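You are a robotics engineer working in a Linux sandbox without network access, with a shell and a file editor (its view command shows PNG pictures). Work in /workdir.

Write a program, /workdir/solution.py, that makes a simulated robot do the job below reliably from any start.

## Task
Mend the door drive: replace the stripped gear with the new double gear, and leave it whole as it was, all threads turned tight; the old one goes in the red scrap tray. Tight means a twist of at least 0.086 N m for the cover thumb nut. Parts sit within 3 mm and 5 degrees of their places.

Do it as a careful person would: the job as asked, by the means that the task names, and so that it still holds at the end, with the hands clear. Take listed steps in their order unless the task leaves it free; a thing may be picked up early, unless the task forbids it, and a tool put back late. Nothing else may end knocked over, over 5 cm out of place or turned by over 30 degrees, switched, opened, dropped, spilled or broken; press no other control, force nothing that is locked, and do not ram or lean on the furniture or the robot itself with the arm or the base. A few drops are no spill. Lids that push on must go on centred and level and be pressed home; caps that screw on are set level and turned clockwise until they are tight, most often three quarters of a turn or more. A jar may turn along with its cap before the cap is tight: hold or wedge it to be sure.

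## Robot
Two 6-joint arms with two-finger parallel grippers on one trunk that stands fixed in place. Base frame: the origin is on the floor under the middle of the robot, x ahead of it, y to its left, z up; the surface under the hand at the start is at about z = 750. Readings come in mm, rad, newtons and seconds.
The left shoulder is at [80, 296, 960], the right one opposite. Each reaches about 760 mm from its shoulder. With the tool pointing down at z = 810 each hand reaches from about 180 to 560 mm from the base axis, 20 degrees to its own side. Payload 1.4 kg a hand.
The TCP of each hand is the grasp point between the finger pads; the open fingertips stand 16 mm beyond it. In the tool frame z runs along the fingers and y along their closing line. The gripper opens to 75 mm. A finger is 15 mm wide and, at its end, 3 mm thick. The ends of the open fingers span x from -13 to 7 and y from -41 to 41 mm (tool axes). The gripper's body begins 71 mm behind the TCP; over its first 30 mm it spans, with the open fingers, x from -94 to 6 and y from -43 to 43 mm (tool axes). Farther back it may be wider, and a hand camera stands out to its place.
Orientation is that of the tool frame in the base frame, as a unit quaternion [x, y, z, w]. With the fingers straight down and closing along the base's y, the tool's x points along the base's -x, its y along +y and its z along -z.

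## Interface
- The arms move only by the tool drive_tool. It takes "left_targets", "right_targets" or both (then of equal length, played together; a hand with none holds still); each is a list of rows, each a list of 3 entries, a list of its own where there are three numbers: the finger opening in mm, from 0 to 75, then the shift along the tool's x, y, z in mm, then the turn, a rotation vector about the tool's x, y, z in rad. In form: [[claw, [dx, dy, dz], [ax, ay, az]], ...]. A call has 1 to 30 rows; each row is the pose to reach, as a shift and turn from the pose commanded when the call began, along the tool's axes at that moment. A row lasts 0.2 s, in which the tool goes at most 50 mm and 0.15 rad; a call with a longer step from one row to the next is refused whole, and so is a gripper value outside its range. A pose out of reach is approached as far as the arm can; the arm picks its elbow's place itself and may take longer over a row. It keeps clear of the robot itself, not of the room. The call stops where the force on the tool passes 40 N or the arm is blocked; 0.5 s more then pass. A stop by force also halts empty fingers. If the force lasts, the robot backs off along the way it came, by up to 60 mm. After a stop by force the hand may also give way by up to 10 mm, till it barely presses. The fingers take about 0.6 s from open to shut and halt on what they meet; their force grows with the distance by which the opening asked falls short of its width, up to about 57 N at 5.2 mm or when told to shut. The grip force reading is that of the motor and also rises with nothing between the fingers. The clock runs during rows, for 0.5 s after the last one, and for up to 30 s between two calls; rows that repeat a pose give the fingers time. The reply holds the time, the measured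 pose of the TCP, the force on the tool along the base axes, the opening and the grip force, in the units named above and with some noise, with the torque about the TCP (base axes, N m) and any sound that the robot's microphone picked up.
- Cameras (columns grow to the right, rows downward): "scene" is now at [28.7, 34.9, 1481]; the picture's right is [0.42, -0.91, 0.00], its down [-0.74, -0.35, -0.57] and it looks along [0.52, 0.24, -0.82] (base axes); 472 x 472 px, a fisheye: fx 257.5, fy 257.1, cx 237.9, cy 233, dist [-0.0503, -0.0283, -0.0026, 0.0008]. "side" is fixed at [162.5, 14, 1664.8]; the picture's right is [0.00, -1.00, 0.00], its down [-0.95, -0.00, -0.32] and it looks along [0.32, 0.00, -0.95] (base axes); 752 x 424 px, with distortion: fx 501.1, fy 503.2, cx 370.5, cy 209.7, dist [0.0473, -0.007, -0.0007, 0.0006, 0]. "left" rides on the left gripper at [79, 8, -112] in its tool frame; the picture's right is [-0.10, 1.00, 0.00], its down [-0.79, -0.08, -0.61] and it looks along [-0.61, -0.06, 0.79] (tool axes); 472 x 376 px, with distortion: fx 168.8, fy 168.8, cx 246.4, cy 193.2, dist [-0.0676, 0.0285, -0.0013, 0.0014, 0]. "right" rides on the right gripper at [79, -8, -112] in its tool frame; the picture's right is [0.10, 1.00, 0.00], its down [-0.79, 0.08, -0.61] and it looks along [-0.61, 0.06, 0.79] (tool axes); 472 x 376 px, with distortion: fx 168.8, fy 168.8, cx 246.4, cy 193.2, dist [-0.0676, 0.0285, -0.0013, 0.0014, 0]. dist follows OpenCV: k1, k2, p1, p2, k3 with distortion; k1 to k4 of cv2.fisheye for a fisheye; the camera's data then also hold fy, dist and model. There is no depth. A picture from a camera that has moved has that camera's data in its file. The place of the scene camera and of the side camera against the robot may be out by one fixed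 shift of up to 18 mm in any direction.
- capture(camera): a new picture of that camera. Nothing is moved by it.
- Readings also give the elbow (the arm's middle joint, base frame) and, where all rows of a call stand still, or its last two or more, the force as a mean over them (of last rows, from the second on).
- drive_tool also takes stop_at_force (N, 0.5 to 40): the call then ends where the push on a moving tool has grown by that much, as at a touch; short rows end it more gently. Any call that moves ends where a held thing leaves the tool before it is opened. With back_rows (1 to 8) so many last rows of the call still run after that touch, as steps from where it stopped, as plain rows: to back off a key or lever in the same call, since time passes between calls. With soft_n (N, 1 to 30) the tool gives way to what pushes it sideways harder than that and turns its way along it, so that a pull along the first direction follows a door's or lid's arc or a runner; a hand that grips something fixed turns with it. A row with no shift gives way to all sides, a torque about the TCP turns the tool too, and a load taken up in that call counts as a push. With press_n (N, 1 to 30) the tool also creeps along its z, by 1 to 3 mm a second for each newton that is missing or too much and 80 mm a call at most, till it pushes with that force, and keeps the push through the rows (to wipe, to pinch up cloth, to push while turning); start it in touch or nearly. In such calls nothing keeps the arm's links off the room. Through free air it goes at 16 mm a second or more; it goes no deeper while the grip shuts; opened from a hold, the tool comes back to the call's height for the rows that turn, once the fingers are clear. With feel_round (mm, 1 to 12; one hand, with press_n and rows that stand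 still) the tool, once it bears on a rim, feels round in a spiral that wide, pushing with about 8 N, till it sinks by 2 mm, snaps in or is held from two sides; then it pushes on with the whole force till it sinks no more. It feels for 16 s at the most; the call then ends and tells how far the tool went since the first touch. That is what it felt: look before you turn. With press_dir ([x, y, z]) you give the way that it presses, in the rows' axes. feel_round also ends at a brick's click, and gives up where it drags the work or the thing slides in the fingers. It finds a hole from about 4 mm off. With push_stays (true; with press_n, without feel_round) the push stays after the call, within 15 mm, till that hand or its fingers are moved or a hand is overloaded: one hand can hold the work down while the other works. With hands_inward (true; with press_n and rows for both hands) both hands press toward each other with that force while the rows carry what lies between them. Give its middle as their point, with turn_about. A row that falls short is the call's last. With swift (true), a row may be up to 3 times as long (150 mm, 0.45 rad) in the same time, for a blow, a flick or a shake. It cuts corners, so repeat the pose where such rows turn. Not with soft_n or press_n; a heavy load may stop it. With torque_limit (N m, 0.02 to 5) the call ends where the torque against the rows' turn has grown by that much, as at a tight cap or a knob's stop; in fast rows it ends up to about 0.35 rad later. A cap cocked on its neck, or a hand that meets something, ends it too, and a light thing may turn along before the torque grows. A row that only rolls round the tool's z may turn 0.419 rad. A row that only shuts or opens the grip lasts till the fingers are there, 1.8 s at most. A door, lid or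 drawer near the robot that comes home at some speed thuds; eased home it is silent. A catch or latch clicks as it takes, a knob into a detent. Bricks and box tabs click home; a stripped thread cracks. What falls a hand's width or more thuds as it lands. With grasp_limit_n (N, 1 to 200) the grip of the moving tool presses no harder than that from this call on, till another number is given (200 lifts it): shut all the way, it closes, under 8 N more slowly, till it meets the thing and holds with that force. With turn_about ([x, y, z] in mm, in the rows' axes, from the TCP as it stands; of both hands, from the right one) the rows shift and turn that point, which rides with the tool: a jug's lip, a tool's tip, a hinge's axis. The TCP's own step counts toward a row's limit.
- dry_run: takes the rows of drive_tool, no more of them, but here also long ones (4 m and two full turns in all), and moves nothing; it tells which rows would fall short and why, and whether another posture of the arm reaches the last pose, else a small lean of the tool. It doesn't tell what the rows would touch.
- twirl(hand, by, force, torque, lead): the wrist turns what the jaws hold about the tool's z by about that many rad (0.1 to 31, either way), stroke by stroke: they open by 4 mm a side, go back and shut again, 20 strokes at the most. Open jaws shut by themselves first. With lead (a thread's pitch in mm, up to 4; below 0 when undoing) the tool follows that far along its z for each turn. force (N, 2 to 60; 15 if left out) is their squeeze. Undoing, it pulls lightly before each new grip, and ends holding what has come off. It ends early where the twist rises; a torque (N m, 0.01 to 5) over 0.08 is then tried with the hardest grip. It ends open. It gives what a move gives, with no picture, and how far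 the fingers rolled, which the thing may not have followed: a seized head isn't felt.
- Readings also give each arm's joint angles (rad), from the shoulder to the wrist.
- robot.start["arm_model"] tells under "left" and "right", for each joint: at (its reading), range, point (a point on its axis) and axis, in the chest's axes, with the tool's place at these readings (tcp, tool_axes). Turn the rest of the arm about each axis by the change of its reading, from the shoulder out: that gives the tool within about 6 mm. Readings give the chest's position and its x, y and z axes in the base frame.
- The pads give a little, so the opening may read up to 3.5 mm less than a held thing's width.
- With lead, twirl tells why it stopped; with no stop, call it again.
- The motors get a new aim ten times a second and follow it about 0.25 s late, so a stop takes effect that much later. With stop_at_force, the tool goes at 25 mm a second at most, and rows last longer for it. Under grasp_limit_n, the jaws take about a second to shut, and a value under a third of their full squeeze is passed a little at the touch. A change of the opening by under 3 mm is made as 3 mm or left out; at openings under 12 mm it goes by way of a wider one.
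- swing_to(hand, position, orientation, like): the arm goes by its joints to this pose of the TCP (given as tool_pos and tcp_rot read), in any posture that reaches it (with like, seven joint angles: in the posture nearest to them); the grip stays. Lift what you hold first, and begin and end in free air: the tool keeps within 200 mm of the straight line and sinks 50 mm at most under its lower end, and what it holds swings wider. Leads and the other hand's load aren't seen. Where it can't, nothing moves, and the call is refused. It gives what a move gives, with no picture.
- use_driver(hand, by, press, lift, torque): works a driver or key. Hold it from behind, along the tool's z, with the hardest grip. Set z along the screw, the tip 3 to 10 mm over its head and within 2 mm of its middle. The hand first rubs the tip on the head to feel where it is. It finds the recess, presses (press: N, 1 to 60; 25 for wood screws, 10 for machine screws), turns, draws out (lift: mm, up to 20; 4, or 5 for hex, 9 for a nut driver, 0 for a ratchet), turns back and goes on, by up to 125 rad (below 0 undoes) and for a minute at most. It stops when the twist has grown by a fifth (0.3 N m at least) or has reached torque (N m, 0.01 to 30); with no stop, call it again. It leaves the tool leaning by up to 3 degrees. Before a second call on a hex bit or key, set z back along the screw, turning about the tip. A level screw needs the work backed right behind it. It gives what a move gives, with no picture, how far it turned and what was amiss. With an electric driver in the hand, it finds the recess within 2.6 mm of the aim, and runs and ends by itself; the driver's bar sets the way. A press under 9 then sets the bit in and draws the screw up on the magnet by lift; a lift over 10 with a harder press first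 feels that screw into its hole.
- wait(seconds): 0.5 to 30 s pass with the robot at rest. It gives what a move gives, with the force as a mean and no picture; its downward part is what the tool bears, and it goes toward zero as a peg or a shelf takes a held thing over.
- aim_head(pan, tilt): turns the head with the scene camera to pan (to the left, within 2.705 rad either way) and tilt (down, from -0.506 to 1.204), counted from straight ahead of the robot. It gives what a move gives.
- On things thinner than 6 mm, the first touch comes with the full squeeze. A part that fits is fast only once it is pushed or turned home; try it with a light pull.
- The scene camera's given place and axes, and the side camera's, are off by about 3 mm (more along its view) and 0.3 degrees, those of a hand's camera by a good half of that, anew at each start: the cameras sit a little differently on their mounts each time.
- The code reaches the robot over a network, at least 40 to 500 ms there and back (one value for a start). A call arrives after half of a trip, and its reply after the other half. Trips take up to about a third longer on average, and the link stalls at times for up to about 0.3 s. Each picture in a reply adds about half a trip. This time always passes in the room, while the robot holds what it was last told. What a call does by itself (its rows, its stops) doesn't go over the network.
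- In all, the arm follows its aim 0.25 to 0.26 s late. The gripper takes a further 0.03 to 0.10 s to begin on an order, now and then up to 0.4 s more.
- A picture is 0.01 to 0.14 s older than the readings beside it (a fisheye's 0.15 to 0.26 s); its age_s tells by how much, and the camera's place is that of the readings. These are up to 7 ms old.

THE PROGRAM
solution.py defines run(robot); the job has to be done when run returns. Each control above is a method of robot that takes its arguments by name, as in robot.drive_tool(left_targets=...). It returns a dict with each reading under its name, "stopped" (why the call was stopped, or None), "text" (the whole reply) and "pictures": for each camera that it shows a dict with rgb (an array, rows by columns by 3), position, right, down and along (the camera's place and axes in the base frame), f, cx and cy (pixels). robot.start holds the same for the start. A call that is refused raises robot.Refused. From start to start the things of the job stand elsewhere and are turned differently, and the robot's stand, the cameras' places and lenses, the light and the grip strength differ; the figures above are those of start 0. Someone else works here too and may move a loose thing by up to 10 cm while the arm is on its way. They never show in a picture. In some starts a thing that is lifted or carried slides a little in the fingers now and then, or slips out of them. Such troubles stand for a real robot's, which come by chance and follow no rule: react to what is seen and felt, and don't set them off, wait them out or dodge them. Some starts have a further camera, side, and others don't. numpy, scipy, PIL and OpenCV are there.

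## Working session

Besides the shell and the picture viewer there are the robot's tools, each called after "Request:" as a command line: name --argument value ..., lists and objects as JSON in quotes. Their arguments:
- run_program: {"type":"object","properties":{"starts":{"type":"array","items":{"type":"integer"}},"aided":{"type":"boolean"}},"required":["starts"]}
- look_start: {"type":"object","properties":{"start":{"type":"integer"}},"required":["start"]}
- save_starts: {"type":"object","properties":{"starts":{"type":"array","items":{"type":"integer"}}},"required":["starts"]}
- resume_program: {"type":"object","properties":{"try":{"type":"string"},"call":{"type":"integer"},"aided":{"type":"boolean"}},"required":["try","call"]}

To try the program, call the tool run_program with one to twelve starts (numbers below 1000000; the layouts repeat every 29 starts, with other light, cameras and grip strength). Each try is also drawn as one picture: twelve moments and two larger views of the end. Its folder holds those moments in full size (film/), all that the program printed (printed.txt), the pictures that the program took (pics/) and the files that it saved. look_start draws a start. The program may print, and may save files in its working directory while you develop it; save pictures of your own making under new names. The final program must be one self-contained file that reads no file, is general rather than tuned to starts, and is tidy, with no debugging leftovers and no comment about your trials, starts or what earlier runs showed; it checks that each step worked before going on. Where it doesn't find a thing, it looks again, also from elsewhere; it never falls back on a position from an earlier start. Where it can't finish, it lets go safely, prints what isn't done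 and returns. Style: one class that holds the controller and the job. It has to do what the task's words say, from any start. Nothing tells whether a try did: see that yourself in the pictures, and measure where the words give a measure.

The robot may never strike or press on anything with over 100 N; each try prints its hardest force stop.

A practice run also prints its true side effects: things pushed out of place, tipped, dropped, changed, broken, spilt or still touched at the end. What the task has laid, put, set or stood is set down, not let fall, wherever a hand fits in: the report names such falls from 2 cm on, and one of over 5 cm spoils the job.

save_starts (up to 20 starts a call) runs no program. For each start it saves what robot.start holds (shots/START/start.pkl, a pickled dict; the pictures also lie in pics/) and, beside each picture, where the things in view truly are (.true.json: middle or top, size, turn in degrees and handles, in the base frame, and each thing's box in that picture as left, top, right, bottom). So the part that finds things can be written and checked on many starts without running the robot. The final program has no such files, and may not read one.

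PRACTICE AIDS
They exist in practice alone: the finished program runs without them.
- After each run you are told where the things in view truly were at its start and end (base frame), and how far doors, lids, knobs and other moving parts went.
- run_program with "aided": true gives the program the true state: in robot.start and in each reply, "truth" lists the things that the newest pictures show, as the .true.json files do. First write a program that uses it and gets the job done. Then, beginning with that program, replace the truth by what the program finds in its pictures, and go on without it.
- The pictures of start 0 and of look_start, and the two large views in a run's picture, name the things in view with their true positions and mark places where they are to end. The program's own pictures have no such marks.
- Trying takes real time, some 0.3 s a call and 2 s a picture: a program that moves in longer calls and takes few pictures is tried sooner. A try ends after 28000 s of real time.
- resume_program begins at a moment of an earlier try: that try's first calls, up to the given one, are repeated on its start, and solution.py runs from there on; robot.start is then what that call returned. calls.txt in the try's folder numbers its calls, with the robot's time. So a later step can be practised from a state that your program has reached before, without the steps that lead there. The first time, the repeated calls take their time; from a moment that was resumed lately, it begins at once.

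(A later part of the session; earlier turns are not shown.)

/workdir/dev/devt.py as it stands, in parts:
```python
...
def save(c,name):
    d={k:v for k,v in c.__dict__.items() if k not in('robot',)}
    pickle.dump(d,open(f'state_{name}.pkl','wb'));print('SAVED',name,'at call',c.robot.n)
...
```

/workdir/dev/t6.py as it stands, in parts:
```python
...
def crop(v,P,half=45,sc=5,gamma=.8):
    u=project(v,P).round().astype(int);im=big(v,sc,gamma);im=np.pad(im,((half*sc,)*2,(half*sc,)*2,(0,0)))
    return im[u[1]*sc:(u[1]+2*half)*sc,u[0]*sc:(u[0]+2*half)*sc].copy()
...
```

Request:
run_program --starts '[200,201,202,203,204,205,206,207,208,209,210,211]' --aided false

```text
start 200: the program ran to its end; ended at 897 s after 455 calls; force stops 0; side effects: none; picture: runs/027_start200/film.png
truly, at the start (base frame, mm): double gear middle [439.0, 58.0, 770.0], turned -177.0 degrees; drive cover middle [515.0, 90.0, 808.0], turned -90.0 degrees; cover thumb nut middle [515.0, 90.0, 831.0], turned -90.0 degrees; red scrap tray top [547.0, -115.0, 762.0], turned -90.0 degrees; scrap tray middle [547.0, -115.0, 767.0], turned -90.0 degrees; drive board middle [485.0, 90.0, 754.0], turned -90.0 degrees; door drive middle [515.0, 90.0, 796.0], turned -90.0 degrees
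truly, at the end (base frame, mm): double gear middle [515.0, 115.0, 806.0], turned -178.0 degrees; drive cover middle [516.0, 90.0, 808.0], turned -90.0 degrees; cover thumb nut middle [515.0, 90.0, 831.0], turned -127.0 degrees; stripped gear middle [541.0, -119.0, 774.0], turned -108.0 degrees; red scrap tray top [547.0, -115.0, 762.0], turned -90.0 degrees; drive board middle [485.0, 90.0, 754.0], turned -90.0 degrees; door drive middle [515.0, 90.0, 796.0], turned -90.0 degrees
truly, parts that move: tester switch slides from 0 (shut) to 12 (open) mm: 0 at the start, 0 to 0 on the way, 0 at the end; battery lid turns from 0 (shut) to 115 (open) degrees: -0 at the start, -0 to -0 on the way, -0 at the end; tweezer leg turns from 0 (shut) to 2 (open) degrees: -0 at the start, -0 to -0 on the way, -0 at the end
Done: find the drive.
Done: take off the nut.
Done: take off the cover.
Done: take out the output gear.
Done: take out the stripped gear.
Done: fit the new gear.
Done: fit the output gear.
Done: fit the cover.
The nut took 6.1 turns, against 6.5 to undo it, and 0.24 N m.
Done: screw the nut tight.
Done: put the stripped gear in the tray.

start 201: the program ran to its end; ended at 786 s after 413 calls; force stops 0; side effects: none; picture: runs/027_start201/film.png
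truly, at the start (base frame, mm): double gear middle [274.0, 113.0, 770.0], turned 31.0 degrees; drive cover middle [442.0, 4.0, 808.0], turned -45.0 degrees; cover thumb nut middle [442.0, 4.0, 831.0], turned -45.0 degrees; red scrap tray top [610.0, -119.0, 762.0], turned -45.0 degrees; door drive middle [442.0, 4.0, 796.0], turned -45.0 degrees; drive board middle [421.0, -18.0, 754.0], turned -45.0 degrees; drive leaflet middle [615.0, 148.0, 886.0], turned -45.0 degrees; tester switch middle [221.0, 439.0, 777.0], slid to 0.0 (shut 0.0, open 12.0); polish tin lid middle [350.0, 428.0, 766.0], turned -45.0 degrees; polish tin middle [350.0, 428.0, 759.0], turned -45.0 degrees; lamp tester middle [222.0, 463.0, 764.0], turned -45.0 degrees; scrap tray middle [610.0, -119.0, 767.0], turned -45.0 degrees
truly, at the end (base frame, mm): double gear middle [423.0, 23.0, 806.0], turned 39.0 degrees; drive cover middle [441.0, 5.0, 808.0], turned -45.0 degrees; cover thumb nut middle [441.0, 5.0, 831.0], turned 174.0 degrees; stripped gear middle [597.0, -120.0, 774.0], turned -82.0 degrees; red scrap tray top [610.0, -119.0, 762.0], turned -45.0 degrees; tester switch middle [221.0, 439.0, 777.0], slid to 0.0 (shut 0.0, open 12.0); battery lid middle [201.0, 474.0, 773.0], turned to -0.0 degrees (shut 0.0, open 115.0); lamp tester middle [222.0, 463.0, 764.0], turned -45.0 degrees; polish tin lid middle [350.0, 428.0, 766.0], turned -45.0 degrees; polish tin middle [350.0, 428.0, 759.0], turned -45.0 degrees; model bonnet middle [103.0, 535.0, 754.0], turned -45.0 degrees; rechargeable cell middle [186.0, 627.0, 757.0], turned -45.0 degrees; turntable plate middle [354.0, 615.0, 780.0], turned to 0.0 degrees (shut 0.0, open 360.0); turntable middle [344.0, 606.0, 763.0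], turned -45.0 degrees; rechargeable cell middle [172.0, 641.0, 757.0], turned -45.0 degrees; lid middle [148.0, 665.0, 792.0], turned -45.0 degrees
truly, parts that move: tester switch slides from 0 (shut) to 12 (open) mm: 0 at the start, 0 to 0 on the way, 0 at the end; battery lid turns from 0 (shut) to 115 (open) degrees: -0 at the start, -0 to -0 on the way, -0 at the end; turntable key slides from 0 (shut) to 2 (open) mm: -0 at the start, -0 to -0 on the way, -0 at the end; turntable plate turns from 0 (shut) to 360 (open) degrees: 0 at the start, 0 to 0 on the way, 0 at the end; bit case lid turns from 0 (shut) to 125 (open) degrees: -0 at the start, -0 to -0 on the way, -0 at the end
Done: find the drive.
Done: take off the nut.
Done: take off the cover.
Done: take out the output gear.
Done: take out the stripped gear.
Done: fit the new gear.
Done: fit the output gear.
Done: fit the cover.
The nut took 6.2 turns, against 6.0 to undo it, and 0.24 N m.
Done: screw the nut tight.
Done: put the stripped gear in the tray.

start 202: the program ran to its end; ended at 765 s after 450 calls; force stops 0; side effects: none; picture: runs/027_start202/film.png
truly, at the start (base frame, mm): double gear middle [302.0, 135.0, 770.0], turned -163.0 degrees; drive cover middle [442.0, 74.0, 808.0], turned -45.0 degrees; cover thumb nut middle [442.0, 74.0, 831.0], turned -45.0 degrees; red scrap tray top [610.0, -48.0, 762.0], turned -45.0 degrees; door drive middle [442.0, 74.0, 796.0], turned -45.0 degrees; drive board middle [421.0, 53.0, 754.0], turned -45.0 degrees; drive leaflet middle [615.0, 219.0, 886.0], turned -45.0 degrees; polish tin lid middle [350.0, 499.0, 766.0], turned -45.0 degrees; polish tin middle [350.0, 499.0, 759.0], turned -45.0 degrees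; tester switch middle [221.0, 510.0, 777.0], slid to 0.0 (shut 0.0, open 12.0); lamp tester middle [222.0, 533.0, 764.0], turned -45.0 degrees; console screw bag middle [558.0, 469.0, 755.0]; battery lid middle [201.0, 545.0, 773.0], turned to -0.0 degrees (shut 0.0, open 115.0); scrap tray middle [610.0, -48.0, 767.0], turned -45.0 degrees; craft mat middle [707.0, 283.0, 751.0], turned -45.0 degrees
truly, at the end (base frame, mm): double gear middle [421.0, 96.0, 806.0], turned -164.0 degrees; drive cover middle [439.0, 78.0, 808.0], turned -47.0 degrees; cover thumb nut middle [438.0, 78.0, 831.0], turned 152.0 degrees; stripped gear middle [595.0, -59.0, 774.0], turned -84.0 degrees; red scrap tray top [612.0, -47.0, 762.0], turned -45.0 degrees; tester switch middle [221.0, 510.0, 777.0], slid to 0.0 (shut 0.0, open 12.0); lamp tester middle [222.0, 533.0, 764.0], turned -45.0 degrees; battery lid middle [201.0, 545.0, 773.0], turned to -0.0 degrees (shut 0.0, open 115.0); polish tin lid middle [350.0, 499.0, 766.0], turned -45.0 degrees; polish tin middle [350.0, 499.0, 759.0], turned -45.0 degrees; model bonnet middle [103.0, 605.0, 754.0], turned -45.0 degrees; turntable plate middle [354.0, 686.0, 780.0], turned to 0.0 degrees (shut 0.0, open 360.0); rechargeable cell middle [186.0, 698.0, 757.0], turned -45.0 degrees; turntable middle [344.0, 677.0, 763.0], turned -45.0 degrees; rechargeable cell middle [172.0, 712.0, 757.0], turned -45.0 degrees; door drive middle [438.0, 78.0, 796.0], turned -47.0 degrees
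truly, parts that move: tester switch slides from 0 (shut) to 12 (open) mm: 0 at the start, 0 to 0 on the way, 0 at the end; battery lid turns from 0 (shut) to 115 (open) degrees: -0 at the start, -0 to -0 on the way, -0 at the end; turntable plate turns from 0 (shut) to 360 (open) degrees: 0 at the start, 0 to 0 on the way, 0 at the end; tweezer leg turns from 0 (shut) to 2 (open) degrees: -0 at the start, -0 to -0 on the way, -0 at the end
Done: find the drive.
Done: take off the nut.
Done: take off the cover.
Done: take out the output gear.
Done: take out the stripped gear.
Done: fit the new gear.
Done: fit the output gear.
Done: fit the cover.
The nut took 6.3 turns, against 6.0 to undo it, and 0.27 N m.
Done: screw the nut tight.
Done: put the stripped gear in the tray.

start 203: the program ran to its end; ended at 866 s after 434 calls; force stops 0; side effects: none; picture: runs/027_start203/film.png
truly, at the start (base frame, mm): double gear middle [339.0, 255.0, 770.0], turned -95.0 degrees; drive cover middle [442.0, 74.0, 808.0], turned -45.0 degrees; cover thumb nut middle [442.0, 74.0, 831.0], turned -45.0 degrees; red scrap tray top [610.0, -48.0, 762.0], turned -45.0 degrees; door drive middle [442.0, 74.0, 796.0], turned -45.0 degrees; drive board middle [421.0, 53.0, 754.0], turned -45.0 degrees; drive leaflet middle [615.0, 219.0, 886.0], turned -45.0 degrees; polish tin lid middle [350.0, 499.0, 766.0], turned -45.0 degrees; tester switch middle [221.0, 510.0, 777.0], slid to 0.0 (shut 0.0, open 12.0); polish tin middle [350.0, 499.0, 759.0], turned -45.0 degrees; scrap tray middle [610.0, -48.0, 767.0], turned -45.0 degrees; lamp tester middle [222.0, 534.0, 764.0], turned -45.0 degrees; battery lid middle [200.0, 545.0, 773.0], turned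 to -0.0 degrees (shut 0.0, open 115.0)
truly, at the end (base frame, mm): double gear middle [414.0, 97.0, 806.0], turned -96.0 degrees; drive cover middle [431.0, 79.0, 808.0], turned -44.0 degrees; cover thumb nut middle [432.0, 79.0, 831.0], turned 169.0 degrees; stripped gear middle [603.0, -52.0, 774.0], turned -105.0 degrees; red scrap tray top [613.0, -46.0, 762.0], turned -45.0 degrees; tester switch middle [221.0, 510.0, 777.0], slid to 0.0 (shut 0.0, open 12.0); lamp tester middle [222.0, 534.0, 764.0], turned -45.0 degrees; battery lid middle [200.0, 545.0, 773.0], turned to -0.0 degrees (shut 0.0, open 115.0); polish tin lid middle [350.0, 499.0, 766.0], turned -45.0 degrees; polish tin middle [350.0, 499.0, 759.0], turned -45.0 degrees; model bonnet middle [103.0, 605.0, 754.0], turned -45.0 degrees; turntable key middle [303.0, 636.0, 767.0], slid to -0.0 (shut 0.0, open 2.0); turntable plate middle [353.0, 686.0, 780.0], turned to 0.0 degrees (shut 0.0, open 360.0); rechargeable cell middle [186.0, 698.0, 757.0], turned -45.0 degrees; turntable middle [344.0, 677.0, 763.0], turned -45.0 degrees; door drive middle [432.0, 79.0, 796.0], turned -44.0 degrees
truly, parts that move: tester switch slides from 0 (shut) to 12 (open) mm: 0 at the start, 0 to 0 on the way, 0 at the end; battery lid turns from 0 (shut) to 115 (open) degrees: -0 at the start, -0 to -0 on the way, -0 at the end; turntable key slides from 0 (shut) to 2 (open) mm: -0 at the start, -0 to -0 on the way, -0 at the end; turntable plate turns from 0 (shut) to 360 (open) degrees: 0 at the start, 0 to 0 on the way, 0 at the end; bit case lid turns from 0 (shut) to 125 (open) degrees: -0 at the start, -0 to -0 on the way, -0 at the end
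Done: find the drive.
Done: take off the nut.
Done: take off the cover.
Done: take out the output gear.
Done: take out the stripped gear.
Done: fit the new gear.
Done: fit the output gear.
Done: fit the cover.
The nut took 6.3 turns, against 6.0 to undo it, and 0.20 N m.
Done: screw the nut tight.
Done: put the stripped gear in the tray.

start 204: the program ran to its end; ended at 928 s after 428 calls; force stops 0; side effects: none; picture: runs/027_start204/film.png
truly, at the start (base frame, mm): double gear middle [273.0, 297.0, 770.0], turned -85.0 degrees; drive cover middle [371.0, 74.0, 808.0], turned -45.0 degrees; cover thumb nut middle [371.0, 74.0, 831.0], turned -45.0 degrees; red scrap tray top [539.0, -48.0, 762.0], turned -45.0 degrees; door drive middle [371.0, 74.0, 796.0], turned -45.0 degrees; drive board middle [350.0, 53.0, 754.0], turned -45.0 degrees; drive leaflet middle [544.0, 219.0, 886.0], turned -45.0 degrees; polish tin lid middle [279.0, 499.0, 766.0], turned -45.0 degrees; polish tin middle [279.0, 499.0, 759.0], turned -45.0 degrees; scrap tray middle [539.0, -48.0, 767.0], turned -45.0 degrees; tester switch middle [150.0, 510.0, 777.0], slid to 0.0 (shut 0.0, open 12.0); lamp tester middle [151.0, 533.0, 764.0], turned -45.0 degrees; battery lid middle [130.0, 545.0, 773.0], turned to -0.0 degrees (shut 0.0, open 115.0); craft mat middle [636.0, 283.0, 751.0], turned -45.0 degrees; tweezer leg middle [478.0, 567.0, 756.0], turned to -0.0 degrees (shut 0.0, open 2.0); bit case lid middle [444.0, 604.0, 768.0], turned to -0.0 degrees (shut 0.0, open 125.0)
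truly, at the end (base frame, mm): double gear middle [351.0, 95.0, 806.0], turned -82.0 degrees; drive cover middle [369.0, 78.0, 808.0], turned -45.0 degrees; cover thumb nut middle [369.0, 77.0, 831.0], turned 168.0 degrees; stripped gear middle [535.0, -53.0, 774.0], turned -54.0 degrees; red scrap tray top [539.0, -48.0, 762.0], turned -45.0 degrees; polish tin lid middle [279.0, 499.0, 766.0], turned -45.0 degrees; tester switch middle [150.0, 510.0, 777.0], slid to 0.0 (shut 0.0, open 12.0); polish tin middle [279.0, 499.0, 759.0], turned -45.0 degrees; lamp tester middle [151.0, 533.0, 764.0], turned -45.0 degrees; battery lid middle [130.0, 545.0, 773.0], turned to -0.0 degrees (shut 0.0, open 115.0); turntable key middle [232.0, 636.0, 767.0], slid to -0.0 (shut 0.0, open 2.0); model bonnet middle [32.0, 605.0, 754.0], turned -45.0 degrees; drive leaflet middle [544.0, 219.0, 886.0], turned -45.0 degrees; turntable plate middle [283.0, 686.0, 780.0], turned to 0.0 degrees (shut 0.0, open 360.0); door drive middle [369.0, 77.0, 796.0], turned -45.0 degrees; bit case lid middle [444.0, 604.0, 768.0], turned to -0.0 degrees (shut 0.0, open 125.0)
truly, parts that move: tester switch slides from 0 (shut) to 12 (open) mm: 0 at the start, 0 to 0 on the way, 0 at the end; battery lid turns from 0 (shut) to 115 (open) degrees: -0 at the start, -0 to -0 on the way, -0 at the end; tweezer leg turns from 0 (shut) to 2 (open) degrees: -0 at the start, -0 to -0 on the way, -0 at the end; bit case lid turns from 0 (shut) to 125 (open) degrees: -0 at the start, -0 to -0 on the way, -0 at the end; turntable key slides from 0 (shut) to 2 (open) mm: -0 at the start, -0 to -0 on the way, -0 at the end; turntable plate turns from 0 (shut) to 360 (open) degrees: 0 at the start, 0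 to 0 on the way, 0 at the end
Done: find the drive.
Done: take off the nut.
Done: take off the cover.
Done: take out the output gear.
Done: take out the stripped gear.
Done: fit the new gear.
Done: fit the output gear.
Done: fit the cover.
The nut took 6.3 turns, against 6.0 to undo it, and 0.23 N m.
Done: screw the nut tight.
Done: put the stripped gear in the tray.

start 205: the program ran to its end; ended at 1020 s after 549 calls; force stops 0; side effects: none; picture: runs/027_start205/film.png
truly, at the start (base frame, mm): double gear middle [254.0, 217.0, 770.0], turned 170.0 degrees; drive cover middle [371.0, 74.0, 808.0], turned -45.0 degrees; cover thumb nut middle [371.0, 74.0, 831.0], turned -45.0 degrees; red scrap tray top [539.0, -48.0, 762.0], turned -45.0 degrees; drive leaflet middle [544.0, 219.0, 886.0], turned -45.0 degrees; drive board middle [350.0, 53.0, 754.0], turned -45.0 degrees; door drive middle [371.0, 74.0, 796.0], turned -45.0 degrees; polish tin lid middle [279.0, 499.0, 766.0], turned -45.0 degrees; polish tin middle [279.0, 499.0, 759.0], turned -45.0 degrees; scrap tray middle [539.0, -48.0, 767.0], turned -45.0 degrees; console screw bag middle [487.0, 469.0, 755.0]; tester switch middle [151.0, 510.0, 777.0], slid to 0.0 (shut 0.0, open 12.0); lamp tester middle [152.0, 533.0, 764.0], turned -45.0 degrees; craft mat middle [636.0, 283.0, 751.0], turned -45.0 degrees; battery lid middle [130.0, 545.0, 773.0], turned to -0.0 degrees (shut 0.0, open 115.0); tweezer leg middle [478.0, 567.0, 756.0], turned to -0.0 degrees (shut 0.0, open 2.0)
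truly, at the end (base frame, mm): double gear middle [349.0, 96.0, 806.0], turned -166.0 degrees; drive cover middle [367.0, 79.0, 808.0], turned -46.0 degrees; cover thumb nut middle [367.0, 78.0, 831.0], turned 39.0 degrees; stripped gear middle [532.0, -50.0, 774.0], turned -82.0 degrees; red scrap tray top [539.0, -48.0, 762.0], turned -45.0 degrees; polish tin lid middle [279.0, 499.0, 766.0], turned -45.0 degrees; tester switch middle [151.0, 510.0, 777.0], slid to 0.0 (shut 0.0, open 12.0); polish tin middle [279.0, 499.0, 759.0], turned -45.0 degrees; lamp tester middle [152.0, 533.0, 764.0], turned -45.0 degrees; battery lid middle [130.0, 545.0, 773.0], turned to -0.0 degrees (shut 0.0, open 115.0); drive leaflet middle [544.0, 219.0, 886.0], turned -45.0 degrees; door drive middle [367.0, 78.0, 796.0], turned -46.0 degrees; turntable plate middle [283.0, 686.0, 780.0], turned to 0.0 degrees (shut 0.0, open 360.0); turntable middle [274.0, 677.0, 763.0], turned -45.0 degrees; drive board middle [350.0, 53.0, 754.0], turned -45.0 degrees; rechargeable cell middle [116.0, 698.0, 757.0], turned -45.0 degrees
truly, parts that move: tester switch slides from 0 (shut) to 12 (open) mm: 0 at the start, 0 to 0 on the way, 0 at the end; battery lid turns from 0 (shut) to 115 (open) degrees: -0 at the start, -0 to -0 on the way, -0 at the end; tweezer leg turns from 0 (shut) to 2 (open) degrees: -0 at the start, -0 to -0 on the way, -0 at the end; turntable key slides from 0 (shut) to 2 (open) mm: -0 at the start, -0 to -0 on the way, -0 at the end; turntable plate turns from 0 (shut) to 360 (open) degrees: 0 at the start, 0 to 0 on the way, 0 at the end; bit case lid turns from 0 (shut) to 125 (open) degrees: -0 at the start, -0 to -0 on the way, -0 at the end
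Done: find the drive.
Done: take off the nut.
Done: take off the cover.
Done: take out the output gear.
Done: take out the stripped gear.
Done: fit the new gear.
Done: fit the output gear.
Done: fit the cover.
The nut took 6.6 turns, against 6.0 to undo it, and 0.23 N m.
Done: screw the nut tight.
Done: put the stripped gear in the tray.

start 206: the program ran to its end; ended at 901 s after 440 calls; force stops 0; side effects: none; picture: runs/027_start206/film.png
truly, at the start (base frame, mm): double gear middle [433.0, 180.0, 770.0], turned -63.0 degrees; drive cover middle [465.0, 40.0, 808.0], turned -90.0 degrees; cover thumb nut middle [465.0, 40.0, 831.0], turned -90.0 degrees; red scrap tray top [497.0, -165.0, 762.0], turned -90.0 degrees; door drive middle [465.0, 40.0, 796.0], turned -90.0 degrees; drive board middle [435.0, 40.0, 754.0], turned -90.0 degrees; scrap tray middle [497.0, -165.0, 767.0], turned -90.0 degrees; drive leaflet middle [690.0, 20.0, 886.0], turned -90.0 degrees
truly, at the end (base frame, mm): double gear middle [457.0, 69.0, 806.0], turned -62.0 degrees; drive cover middle [457.0, 44.0, 808.0], turned -89.0 degrees; cover thumb nut middle [458.0, 44.0, 831.0], turned -59.0 degrees; stripped gear middle [489.0, -170.0, 774.0], turned -130.0 degrees; red scrap tray top [497.0, -165.0, 762.0], turned -90.0 degrees; scrap tray middle [497.0, -165.0, 767.0], turned -90.0 degrees; door drive middle [458.0, 44.0, 796.0], turned -89.0 degrees; drive board middle [435.0, 40.0, 754.0], turned -90.0 degrees
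truly, parts that move: tester switch slides from 0 (shut) to 12 (open) mm: 0 at the start, 0 to 0 on the way, 0 at the end; battery lid turns from 0 (shut) to 115 (open) degrees: -0 at the start, -0 to -0 on the way, -0 at the end; tweezer leg turns from 0 (shut) to 2 (open) degrees: -0 at the start, -0 to -0 on the way, -0 at the end
Done: find the drive.
Done: take off the nut.
Done: take off the cover.
Done: take out the output gear.
Done: take out the stripped gear.
Done: fit the new gear.
Done: fit the output gear.
Done: fit the cover.
The nut took 6.2 turns, against 6.6 to undo it, and 0.20 N m.
Done: screw the nut tight.
Done: put the stripped gear in the tray.

start 207: the program ran to its end; ended at 906 s after 448 calls; force stops 1, the hardest at 40 N; side effects: none; picture: runs/027_start207/film.png
truly, at the start (base frame, mm): double gear middle [399.0, 167.0, 770.0], turned -21.0 degrees; drive cover middle [442.0, 4.0, 808.0], turned -45.0 degrees; cover thumb nut middle [442.0, 4.0, 831.0], turned -45.0 degrees; red scrap tray top [610.0, -119.0, 762.0], turned -45.0 degrees; door drive middle [442.0, 4.0, 796.0], turned -45.0 degrees; drive board middle [421.0, -18.0, 754.0], turned -45.0 degrees; drive leaflet middle [615.0, 149.0, 886.0], turned -45.0 degrees; scrap tray middle [610.0, -119.0, 767.0], turned -45.0 degrees; polish tin lid middle [350.0, 428.0, 766.0], turned -45.0 degrees; polish tin middle [350.0, 428.0, 759.0], turned -45.0 degrees; tester switch middle [221.0, 439.0, 777.0], slid to 0.0 (shut 0.0, open 12.0); lamp tester middle [222.0, 463.0, 764.0], turned -45.0 degrees
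truly, at the end (base frame, mm): double gear middle [423.0, 23.0, 806.0], turned -21.0 degrees; drive cover middle [440.0, 6.0, 808.0], turned -45.0 degrees; cover thumb nut middle [440.0, 5.0, 831.0], turned 172.0 degrees; stripped gear middle [603.0, -123.0, 774.0], turned -83.0 degrees; red scrap tray top [610.0, -119.0, 762.0], turned -45.0 degrees; tester switch middle [221.0, 439.0, 777.0], slid to 0.0 (shut 0.0, open 12.0); battery lid middle [200.0, 474.0, 773.0], turned to -0.0 degrees (shut 0.0, open 115.0); lamp tester middle [222.0, 463.0, 764.0], turned -45.0 degrees; polish tin lid middle [350.0, 428.0, 766.0], turned -45.0 degrees; polish tin middle [350.0, 428.0, 759.0], turned -45.0 degrees; model bonnet middle [103.0, 535.0, 754.0], turned -45.0 degrees; turntable plate middle [353.0, 615.0, 780.0], turned to 0.0 degrees (shut 0.0, open 360.0); rechargeable cell middle [186.0, 627.0, 757.0], turned -45.0 degrees; turntable middle [344.0, 606.0, 763.0], turned -45.0 degrees; rechargeable cell middle [172.0, 641.0, 757.0], turned -45.0 degrees; lid middle [148.0, 665.0, 792.0], turned -45.0 degrees
truly, parts that move: tester switch slides from 0 (shut) to 12 (open) mm: 0 at the start, 0 to 0 on the way, 0 at the end; battery lid turns from 0 (shut) to 115 (open) degrees: -0 at the start, -0 to -0 on the way, -0 at the end; bit case lid turns from 0 (shut) to 125 (open) degrees: -0 at the start, -0 to -0 on the way, -0 at the end; turntable plate turns from 0 (shut) to 360 (open) degrees: 0 at the start, 0 to 0 on the way, 0 at the end
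Done: find the drive.
Done: take off the nut.
Done: take off the cover.
Done: take out the output gear.
Done: take out the stripped gear.
Done: fit the new gear.
Done: fit the output gear.
Done: fit the cover.
The nut took 6.2 turns, against 6.0 to undo it, and 0.21 N m.
Done: screw the nut tight.
Done: put the stripped gear in the tray.

start 208: the program ran to its end; ended at 750 s after 435 calls; force stops 0; side effects: none; picture: runs/027_start208/film.png
truly, at the start (base frame, mm): double gear middle [347.0, 190.0, 770.0], turned -123.0 degrees; drive cover middle [477.0, 39.0, 808.0], turned -45.0 degrees; cover thumb nut middle [477.0, 39.0, 831.0], turned -45.0 degrees; red scrap tray top [645.0, -83.0, 762.0], turned -45.0 degrees; door drive middle [477.0, 39.0, 796.0], turned -45.0 degrees; drive board middle [456.0, 18.0, 754.0], turned -45.0 degrees; drive leaflet middle [650.0, 184.0, 886.0], turned -45.0 degrees; tester switch middle [257.0, 474.0, 777.0], slid to 0.0 (shut 0.0, open 12.0); polish tin lid middle [385.0, 463.0, 766.0], turned -45.0 degrees; polish tin middle [385.0, 463.0, 759.0], turned -45.0 degrees; lamp tester middle [258.0, 498.0, 764.0], turned -45.0 degrees; battery lid middle [236.0, 510.0, 773.0], turned to -0.0 degrees (shut 0.0, open 115.0); scrap tray middle [645.0, -83.0, 767.0], turned -45.0 degrees
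truly, at the end (base frame, mm): double gear middle [454.0, 61.0, 806.0], turned -124.0 degrees; drive cover middle [471.0, 43.0, 808.0], turned -44.0 degrees; cover thumb nut middle [472.0, 43.0, 831.0], turned 172.0 degrees; stripped gear middle [632.0, -94.0, 774.0], turned -75.0 degrees; red scrap tray top [647.0, -82.0, 762.0], turned -45.0 degrees; battery lid middle [236.0, 510.0, 773.0], turned to -0.0 degrees (shut 0.0, open 115.0); lamp tester middle [258.0, 498.0, 764.0], turned -45.0 degrees; polish tin lid middle [385.0, 463.0, 766.0], turned -45.0 degrees; polish tin middle [385.0, 463.0, 759.0], turned -45.0 degrees; model bonnet middle [139.0, 570.0, 754.0], turned -45.0 degrees; rechargeable cell middle [222.0, 662.0, 757.0], turned -45.0 degrees; rechargeable cell middle [208.0, 676.0, 757.0], turned -45.0 degrees; model roof panel middle [82.0, 646.0, 758.0], turned -45.0 degrees; turntable plate middle [389.0, 651.0, 780.0], turned to 0.0 degrees (shut 0.0, open 360.0); lid middle [183.0, 701.0, 792.0], turned -45.0 degrees; turntable middle [380.0, 641.0, 763.0], turned -45.0 degrees
truly, parts that move: tester switch slides from 0 (shut) to 12 (open) mm: 0 at the start, 0 to 0 on the way, 0 at the end; battery lid turns from 0 (shut) to 115 (open) degrees: -0 at the start, -0 to -0 on the way, -0 at the end; turntable key slides from 0 (shut) to 2 (open) mm: -0 at the start, -0 to -0 on the way, -0 at the end; turntable plate turns from 0 (shut) to 360 (open) degrees: 0 at the start, 0 to 0 on the way, 0 at the end; bit case lid turns from 0 (shut) to 125 (open) degrees: -0 at the start, -0 to -0 on the way, -0 at the end
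Done: find the drive.
Done: take off the nut.
Done: take off the cover.
Done: take out the output gear.
Done: take out the stripped gear.
Done: fit the new gear.
Done: fit the output gear.
Done: fit the cover.
The nut took 6.2 turns, against 6.0 to undo it, and 0.23 N m.
Done: screw the nut tight.
Done: put the stripped gear in the tray.

start 209: the program ran to its end; ended at 911 s after 497 calls; force stops 0; side effects: none; picture: runs/027_start209/film.png
truly, at the start (base frame, mm): double gear middle [329.0, 267.0, 770.0], turned 140.0 degrees; drive cover middle [477.0, 110.0, 808.0], turned -45.0 degrees; cover thumb nut middle [477.0, 110.0, 831.0], turned -45.0 degrees; red scrap tray top [645.0, -13.0, 762.0], turned -45.0 degrees; door drive middle [477.0, 110.0, 796.0], turned -45.0 degrees; drive board middle [456.0, 88.0, 754.0], turned -45.0 degrees; drive leaflet middle [650.0, 254.0, 886.0], turned -45.0 degrees; polish tin lid middle [385.0, 534.0, 766.0], turned -45.0 degrees; polish tin middle [385.0, 534.0, 759.0], turned -45.0 degrees; tester switch middle [257.0, 545.0, 777.0], slid to 0.0 (shut 0.0, open 12.0); lamp tester middle [258.0, 569.0, 764.0], turned -45.0 degrees; battery lid middle [236.0, 580.0, 773.0], turned to -0.0 degrees (shut 0.0, open 115.0); scrap tray middle [645.0, -13.0, 767.0], turned -45.0 degrees
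truly, at the end (base frame, mm): double gear middle [456.0, 130.0, 806.0], turned 139.0 degrees; drive cover middle [474.0, 113.0, 808.0], turned -46.0 degrees; cover thumb nut middle [474.0, 112.0, 831.0], turned -106.0 degrees; stripped gear middle [640.0, -15.0, 774.0], turned -77.0 degrees; red scrap tray top [647.0, -12.0, 762.0], turned -45.0 degrees; battery lid middle [236.0, 580.0, 773.0], turned to -0.0 degrees (shut 0.0, open 115.0); lamp tester middle [258.0, 569.0, 764.0], turned -45.0 degrees; model bonnet middle [139.0, 641.0, 754.0], turned -45.0 degrees; door drive middle [474.0, 112.0, 796.0], turned -46.0 degrees; drive board middle [456.0, 89.0, 754.0], turned -45.0 degrees; rechargeable cell middle [222.0, 733.0, 757.0], turned -45.0 degrees; model roof panel middle [82.0, 717.0, 758.0], turned -45.0 degrees; turntable plate middle [389.0, 721.0, 780.0], turned to 0.0 degrees (shut 0.0, open 360.0); rechargeable cell middle [208.0, 747.0, 757.0], turned -45.0 degrees; lid middle [183.0, 771.0, 792.0], turned -45.0 degrees
truly, parts that move: tester switch slides from 0 (shut) to 12 (open) mm: 0 at the start, 0 to 0 on the way, 0 at the end; battery lid turns from 0 (shut) to 115 (open) degrees: -0 at the start, -0 to -0 on the way, -0 at the end; turntable key slides from 0 (shut) to 2 (open) mm: -0 at the start, -0 to -0 on the way, -0 at the end; turntable plate turns from 0 (shut) to 360 (open) degrees: 0 at the start, 0 to 0 on the way, 0 at the end; tweezer leg turns from 0 (shut) to 2 (open) degrees: -0 at the start, -0 to -0 on the way, -0 at the end
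Done: find the drive.
Done: take off the nut.
Done: take off the cover.
Done: take out the output gear.
Done: take out the stripped gear.
Done: fit the new gear.
Done: fit the output gear.
Done: fit the cover.
The nut took 6.5 turns, against 6.0 to undo it, and 0.24 N m.
Done: screw the nut tight.
Done: put the stripped gear in the tray.

start 210: the program ran to its end; ended at 717 s after 409 calls; force stops 0; side effects: none; picture: runs/027_start210/film.png
truly, at the start (base frame, mm): double gear middle [337.0, 158.0, 770.0], turned -89.0 degrees; drive cover middle [442.0, 4.0, 808.0], turned -45.0 degrees; cover thumb nut middle [442.0, 4.0, 831.0], turned -45.0 degrees; red scrap tray top [610.0, -119.0, 762.0], turned -45.0 degrees; drive board middle [421.0, -18.0, 754.0], turned -45.0 degrees; door drive middle [442.0, 4.0, 796.0], turned -45.0 degrees; drive leaflet middle [615.0, 149.0, 886.0], turned -45.0 degrees; scrap tray middle [610.0, -119.0, 767.0], turned -45.0 degrees; tester switch middle [221.0, 439.0, 777.0], slid to 0.0 (shut 0.0, open 12.0); polish tin lid middle [350.0, 428.0, 766.0], turned -45.0 degrees; polish tin middle [350.0, 428.0, 759.0], turned -45.0 degrees; lamp tester middle [222.0, 463.0, 764.0], turned -45.0 degrees
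truly, at the end (base frame, mm): double gear middle [416.0, 27.0, 806.0], turned -90.0 degrees; drive cover middle [434.0, 10.0, 808.0], turned -45.0 degrees; cover thumb nut middle [434.0, 9.0, 831.0], turned 176.0 degrees; stripped gear middle [604.0, -119.0, 774.0], turned -82.0 degrees; red scrap tray top [610.0, -119.0, 762.0], turned -45.0 degrees; tester switch middle [221.0, 439.0, 777.0], slid to 0.0 (shut 0.0, open 12.0); battery lid middle [200.0, 474.0, 773.0], turned to -0.0 degrees (shut 0.0, open 115.0); lamp tester middle [222.0, 463.0, 764.0], turned -45.0 degrees; polish tin lid middle [350.0, 428.0, 766.0], turned -45.0 degrees; polish tin middle [350.0, 428.0, 759.0], turned -45.0 degrees; turntable key middle [303.0, 565.0, 767.0], slid to -0.0 (shut 0.0, open 2.0); model bonnet middle [103.0, 535.0, 754.0], turned -45.0 degrees; turntable plate middle [353.0, 615.0, 780.0], turned to 0.0 degrees (shut 0.0, open 360.0); rechargeable cell middle [186.0, 627.0, 757.0], turned -45.0 degrees; turntable middle [344.0, 606.0, 763.0], turned -45.0 degrees; rechargeable cell middle [172.0, 641.0, 757.0], turned -45.0 degrees
truly, parts that move: tester switch slides from 0 (shut) to 12 (open) mm: 0 at the start, 0 to 0 on the way, 0 at the end; battery lid turns from 0 (shut) to 115 (open) degrees: -0 at the start, -0 to -0 on the way, -0 at the end; turntable key slides from 0 (shut) to 2 (open) mm: -0 at the start, -0 to -0 on the way, -0 at the end; turntable plate turns from 0 (shut) to 360 (open) degrees: 0 at the start, 0 to 0 on the way, 0 at the end; bit case lid turns from 0 (shut) to 125 (open) degrees: -0 at the start, -0 to -0 on the way, -0 at the end
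Done: find the drive.
Done: take off the nut.
Done: take off the cover.
Done: take out the output gear.
Done: take out the stripped gear.
Done: fit the new gear.
Done: fit the output gear.
Done: fit the cover.
The nut took 6.1 turns, against 6.0 to undo it, and 0.23 N m.
Done: screw the nut tight.
Done: put the stripped gear in the tray.

start 211: the program ran to its end; ended at 734 s after 404 calls; force stops 0; side effects: none; picture: runs/027_start211/film.png
truly, at the start (base frame, mm): double gear middle [271.0, 195.0, 770.0], turned 149.0 degrees; drive cover middle [371.0, 74.0, 808.0], turned -45.0 degrees; cover thumb nut middle [371.0, 74.0, 831.0], turned -45.0 degrees; red scrap tray top [539.0, -48.0, 762.0], turned -45.0 degrees; door drive middle [371.0, 74.0, 796.0], turned -45.0 degrees; drive board middle [350.0, 53.0, 754.0], turned -45.0 degrees; drive leaflet middle [544.0, 219.0, 886.0], turned -45.0 degrees; scrap tray middle [539.0, -48.0, 767.0], turned -45.0 degrees; polish tin lid middle [279.0, 499.0, 766.0], turned -45.0 degrees; polish tin middle [279.0, 499.0, 759.0], turned -45.0 degrees; tester switch middle [150.0, 510.0, 777.0], slid to 0.0 (shut 0.0, open 12.0); craft mat middle [636.0, 283.0, 751.0], turned -45.0 degrees; lamp tester middle [151.0, 533.0, 764.0], turned -45.0 degrees; battery lid middle [130.0, 545.0, 773.0], turned to -0.0 degrees (shut 0.0, open 115.0); tweezer leg middle [478.0, 567.0, 756.0], turned to -0.0 degrees (shut 0.0, open 2.0); screwdriver middle [547.0, 489.0, 762.0], turned -6.0 degrees
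truly, at the end (base frame, mm): double gear middle [349.0, 96.0, 806.0], turned 166.0 degrees; drive cover middle [366.0, 78.0, 808.0], turned -45.0 degrees; cover thumb nut middle [367.0, 78.0, 831.0], turned 179.0 degrees; stripped gear middle [531.0, -50.0, 774.0], turned -51.0 degrees; red scrap tray top [539.0, -48.0, 762.0], turned -45.0 degrees; polish tin lid middle [279.0, 499.0, 766.0], turned -45.0 degrees; tester switch middle [150.0, 510.0, 777.0], slid to 0.0 (shut 0.0, open 12.0); polish tin middle [279.0, 499.0, 759.0], turned -45.0 degrees; lamp tester middle [151.0, 533.0, 764.0], turned -45.0 degrees; battery lid middle [130.0, 545.0, 773.0], turned to -0.0 degrees (shut 0.0, open 115.0); drive leaflet middle [544.0, 219.0, 886.0], turned -45.0 degrees; door drive middle [367.0, 78.0, 796.0], turned -45.0 degrees; model bonnet middle [32.0, 605.0, 754.0], turned -45.0 degrees; turntable plate middle [283.0, 686.0, 780.0], turned to 0.0 degrees (shut 0.0, open 360.0); turntable middle [273.0, 677.0, 763.0], turned -45.0 degrees; tweezer leg middle [478.0, 567.0, 756.0], turned to -0.0 degrees (shut 0.0, open 2.0)
truly, parts that move: tester switch slides from 0 (shut) to 12 (open) mm: 0 at the start, 0 to 0 on the way, 0 at the end; battery lid turns from 0 (shut) to 115 (open) degrees: -0 at the start, -0 to -0 on the way, -0 at the end; tweezer leg turns from 0 (shut) to 2 (open) degrees: -0 at the start, -0 to -0 on the way, -0 at the end; turntable plate turns from 0 (shut) to 360 (open) degrees: 0 at the start, 0 to 0 on the way, 0 at the end; bit case lid turns from 0 (shut) to 125 (open) degrees: -0 at the start, -0 to -0 on the way, -0 at the end
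Done: find the drive.
Done: take off the nut.
Done: take off the cover.
Done: take out the output gear.
Done: take out the stripped gear.
Done: fit the new gear.
Done: fit the output gear.
Done: fit the cover.
The nut took 6.1 turns, against 6.0 to undo it, and 0.28 N m.
Done: screw the nut tight.
Done: put the stripped gear in the tray.
```

```bash
cd /workdir; ls runs/027_start207 runs/027_start207/film | head -40; ls runs/027_start207/pics | tail -5; grep -n -i "stop" runs/027_start207/calls.txt | grep -v -i "stop_at" | head; head -5 runs/027_start207/calls.txt; python -c "
from PIL import Image;print(Image.open('runs/027_start207/film.png').size)"
```

```text
runs/027_start207:
calls.txt
film
film.png
pics
printed.txt
solution.py

runs/027_start207/film:
00_0s.png
01_38s.png
02_90s.png
03_129s.png
04_189s.png
05_261s.png
06_329s.png
07_450s.png
08_626s.png
09_734s.png
10_857s.png
11_906s.png
486_right.png
488_right.json
488_right.png
495_scene.json
495_scene.png
1 3.0 s drive_tool
2 6.3 s drive_tool
3 7.8 s aim_head
4 8.1 s capture
5 15.7 s drive_tool
(1280, 1000)
```

View /workdir/runs/027_start207/film.png

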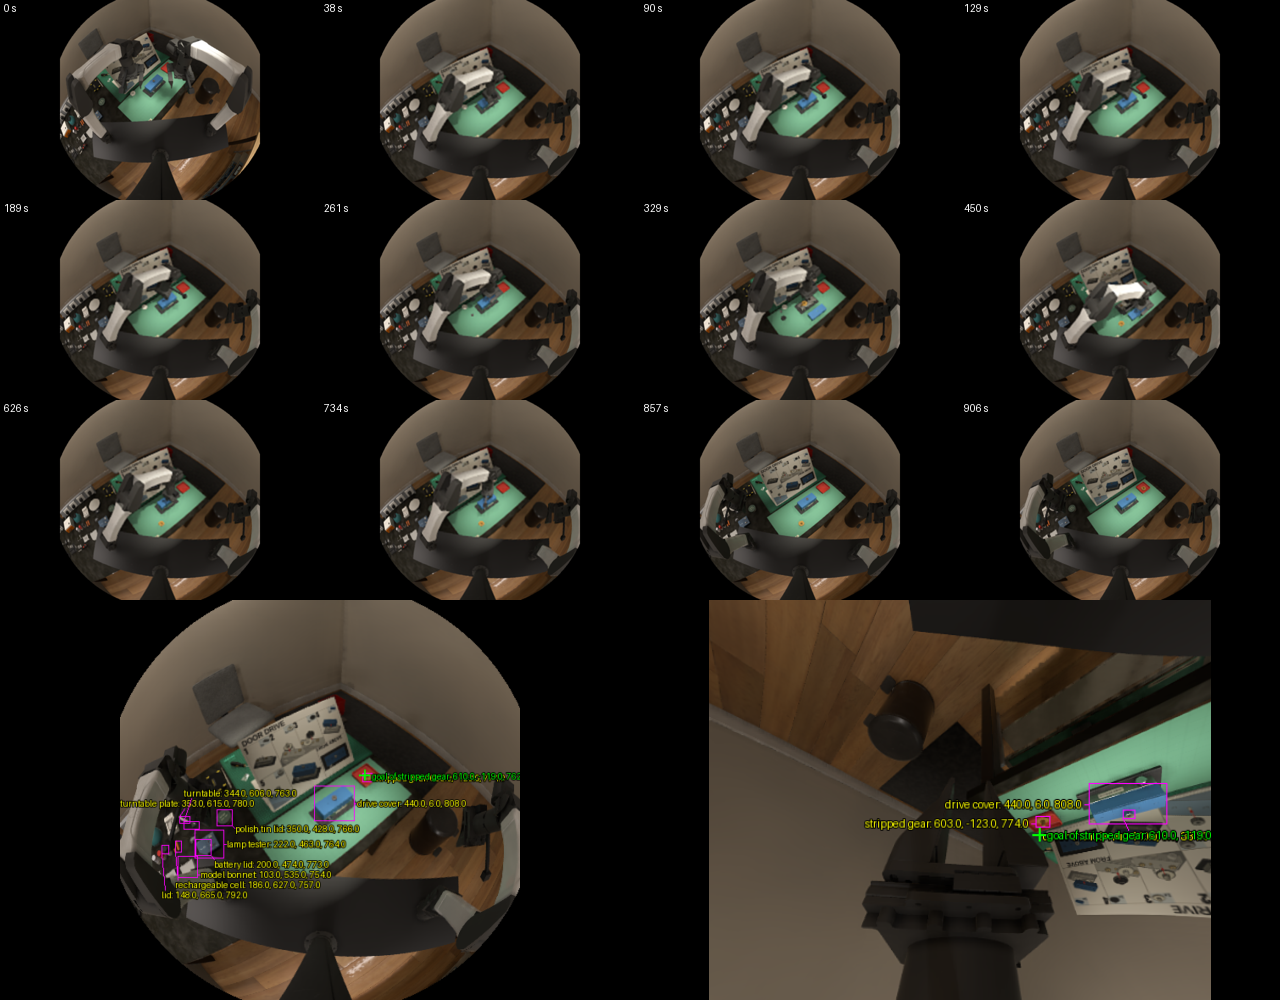

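```bash
cd /workdir; cat > dev/t50.py <<'E'
import sys,glob,json,numpy as np,cv2
from PIL import Image,ImageDraw
runs=sorted(glob.glob(f'/workdir/runs/{sys.argv[1]}_start*'))
M=Image.new('RGB',(4*400,3*400))
for i,r in enumerate(runs):
    f=sorted(glob.glob(r+'/pics/*_scene.png'))[-1]
    im=Image.open(f).convert('RGB');a=np.array(im).astype(float)+1
    g=((a[...,1]>1.25*a[...,0])&(a[...,1]>1.1*a[...,2])&(a[...,1]>130)).astype(np.uint8)
    n,l,s,c=cv2.connectedComponentsWithStats(g);k=1+s[1:,4].argmax()
    x,y,w,h=s[k,:4];cx,cy=x+w/2,y+h/2
    t=im.crop((int(cx-100),int(cy-100),int(cx+100),int(cy+100))).resize((400,400),Image.LANCZOS)
    ImageDraw.Draw(t).text((4,4),r.split('_')[-1],fill='yellow');M.paste(t,(i%4*400,i//4*400))
M.save('/workdir/v/ends.png')
E
python dev/t50.py 027; awk '{print $4}' runs/027_start207/calls.txt | sort | uniq -c; awk 'NF>4' runs/027_start207/calls.txt | head
```

```text
      1 aim_head
    150 capture
    267 drive_tool
     30 wait
```

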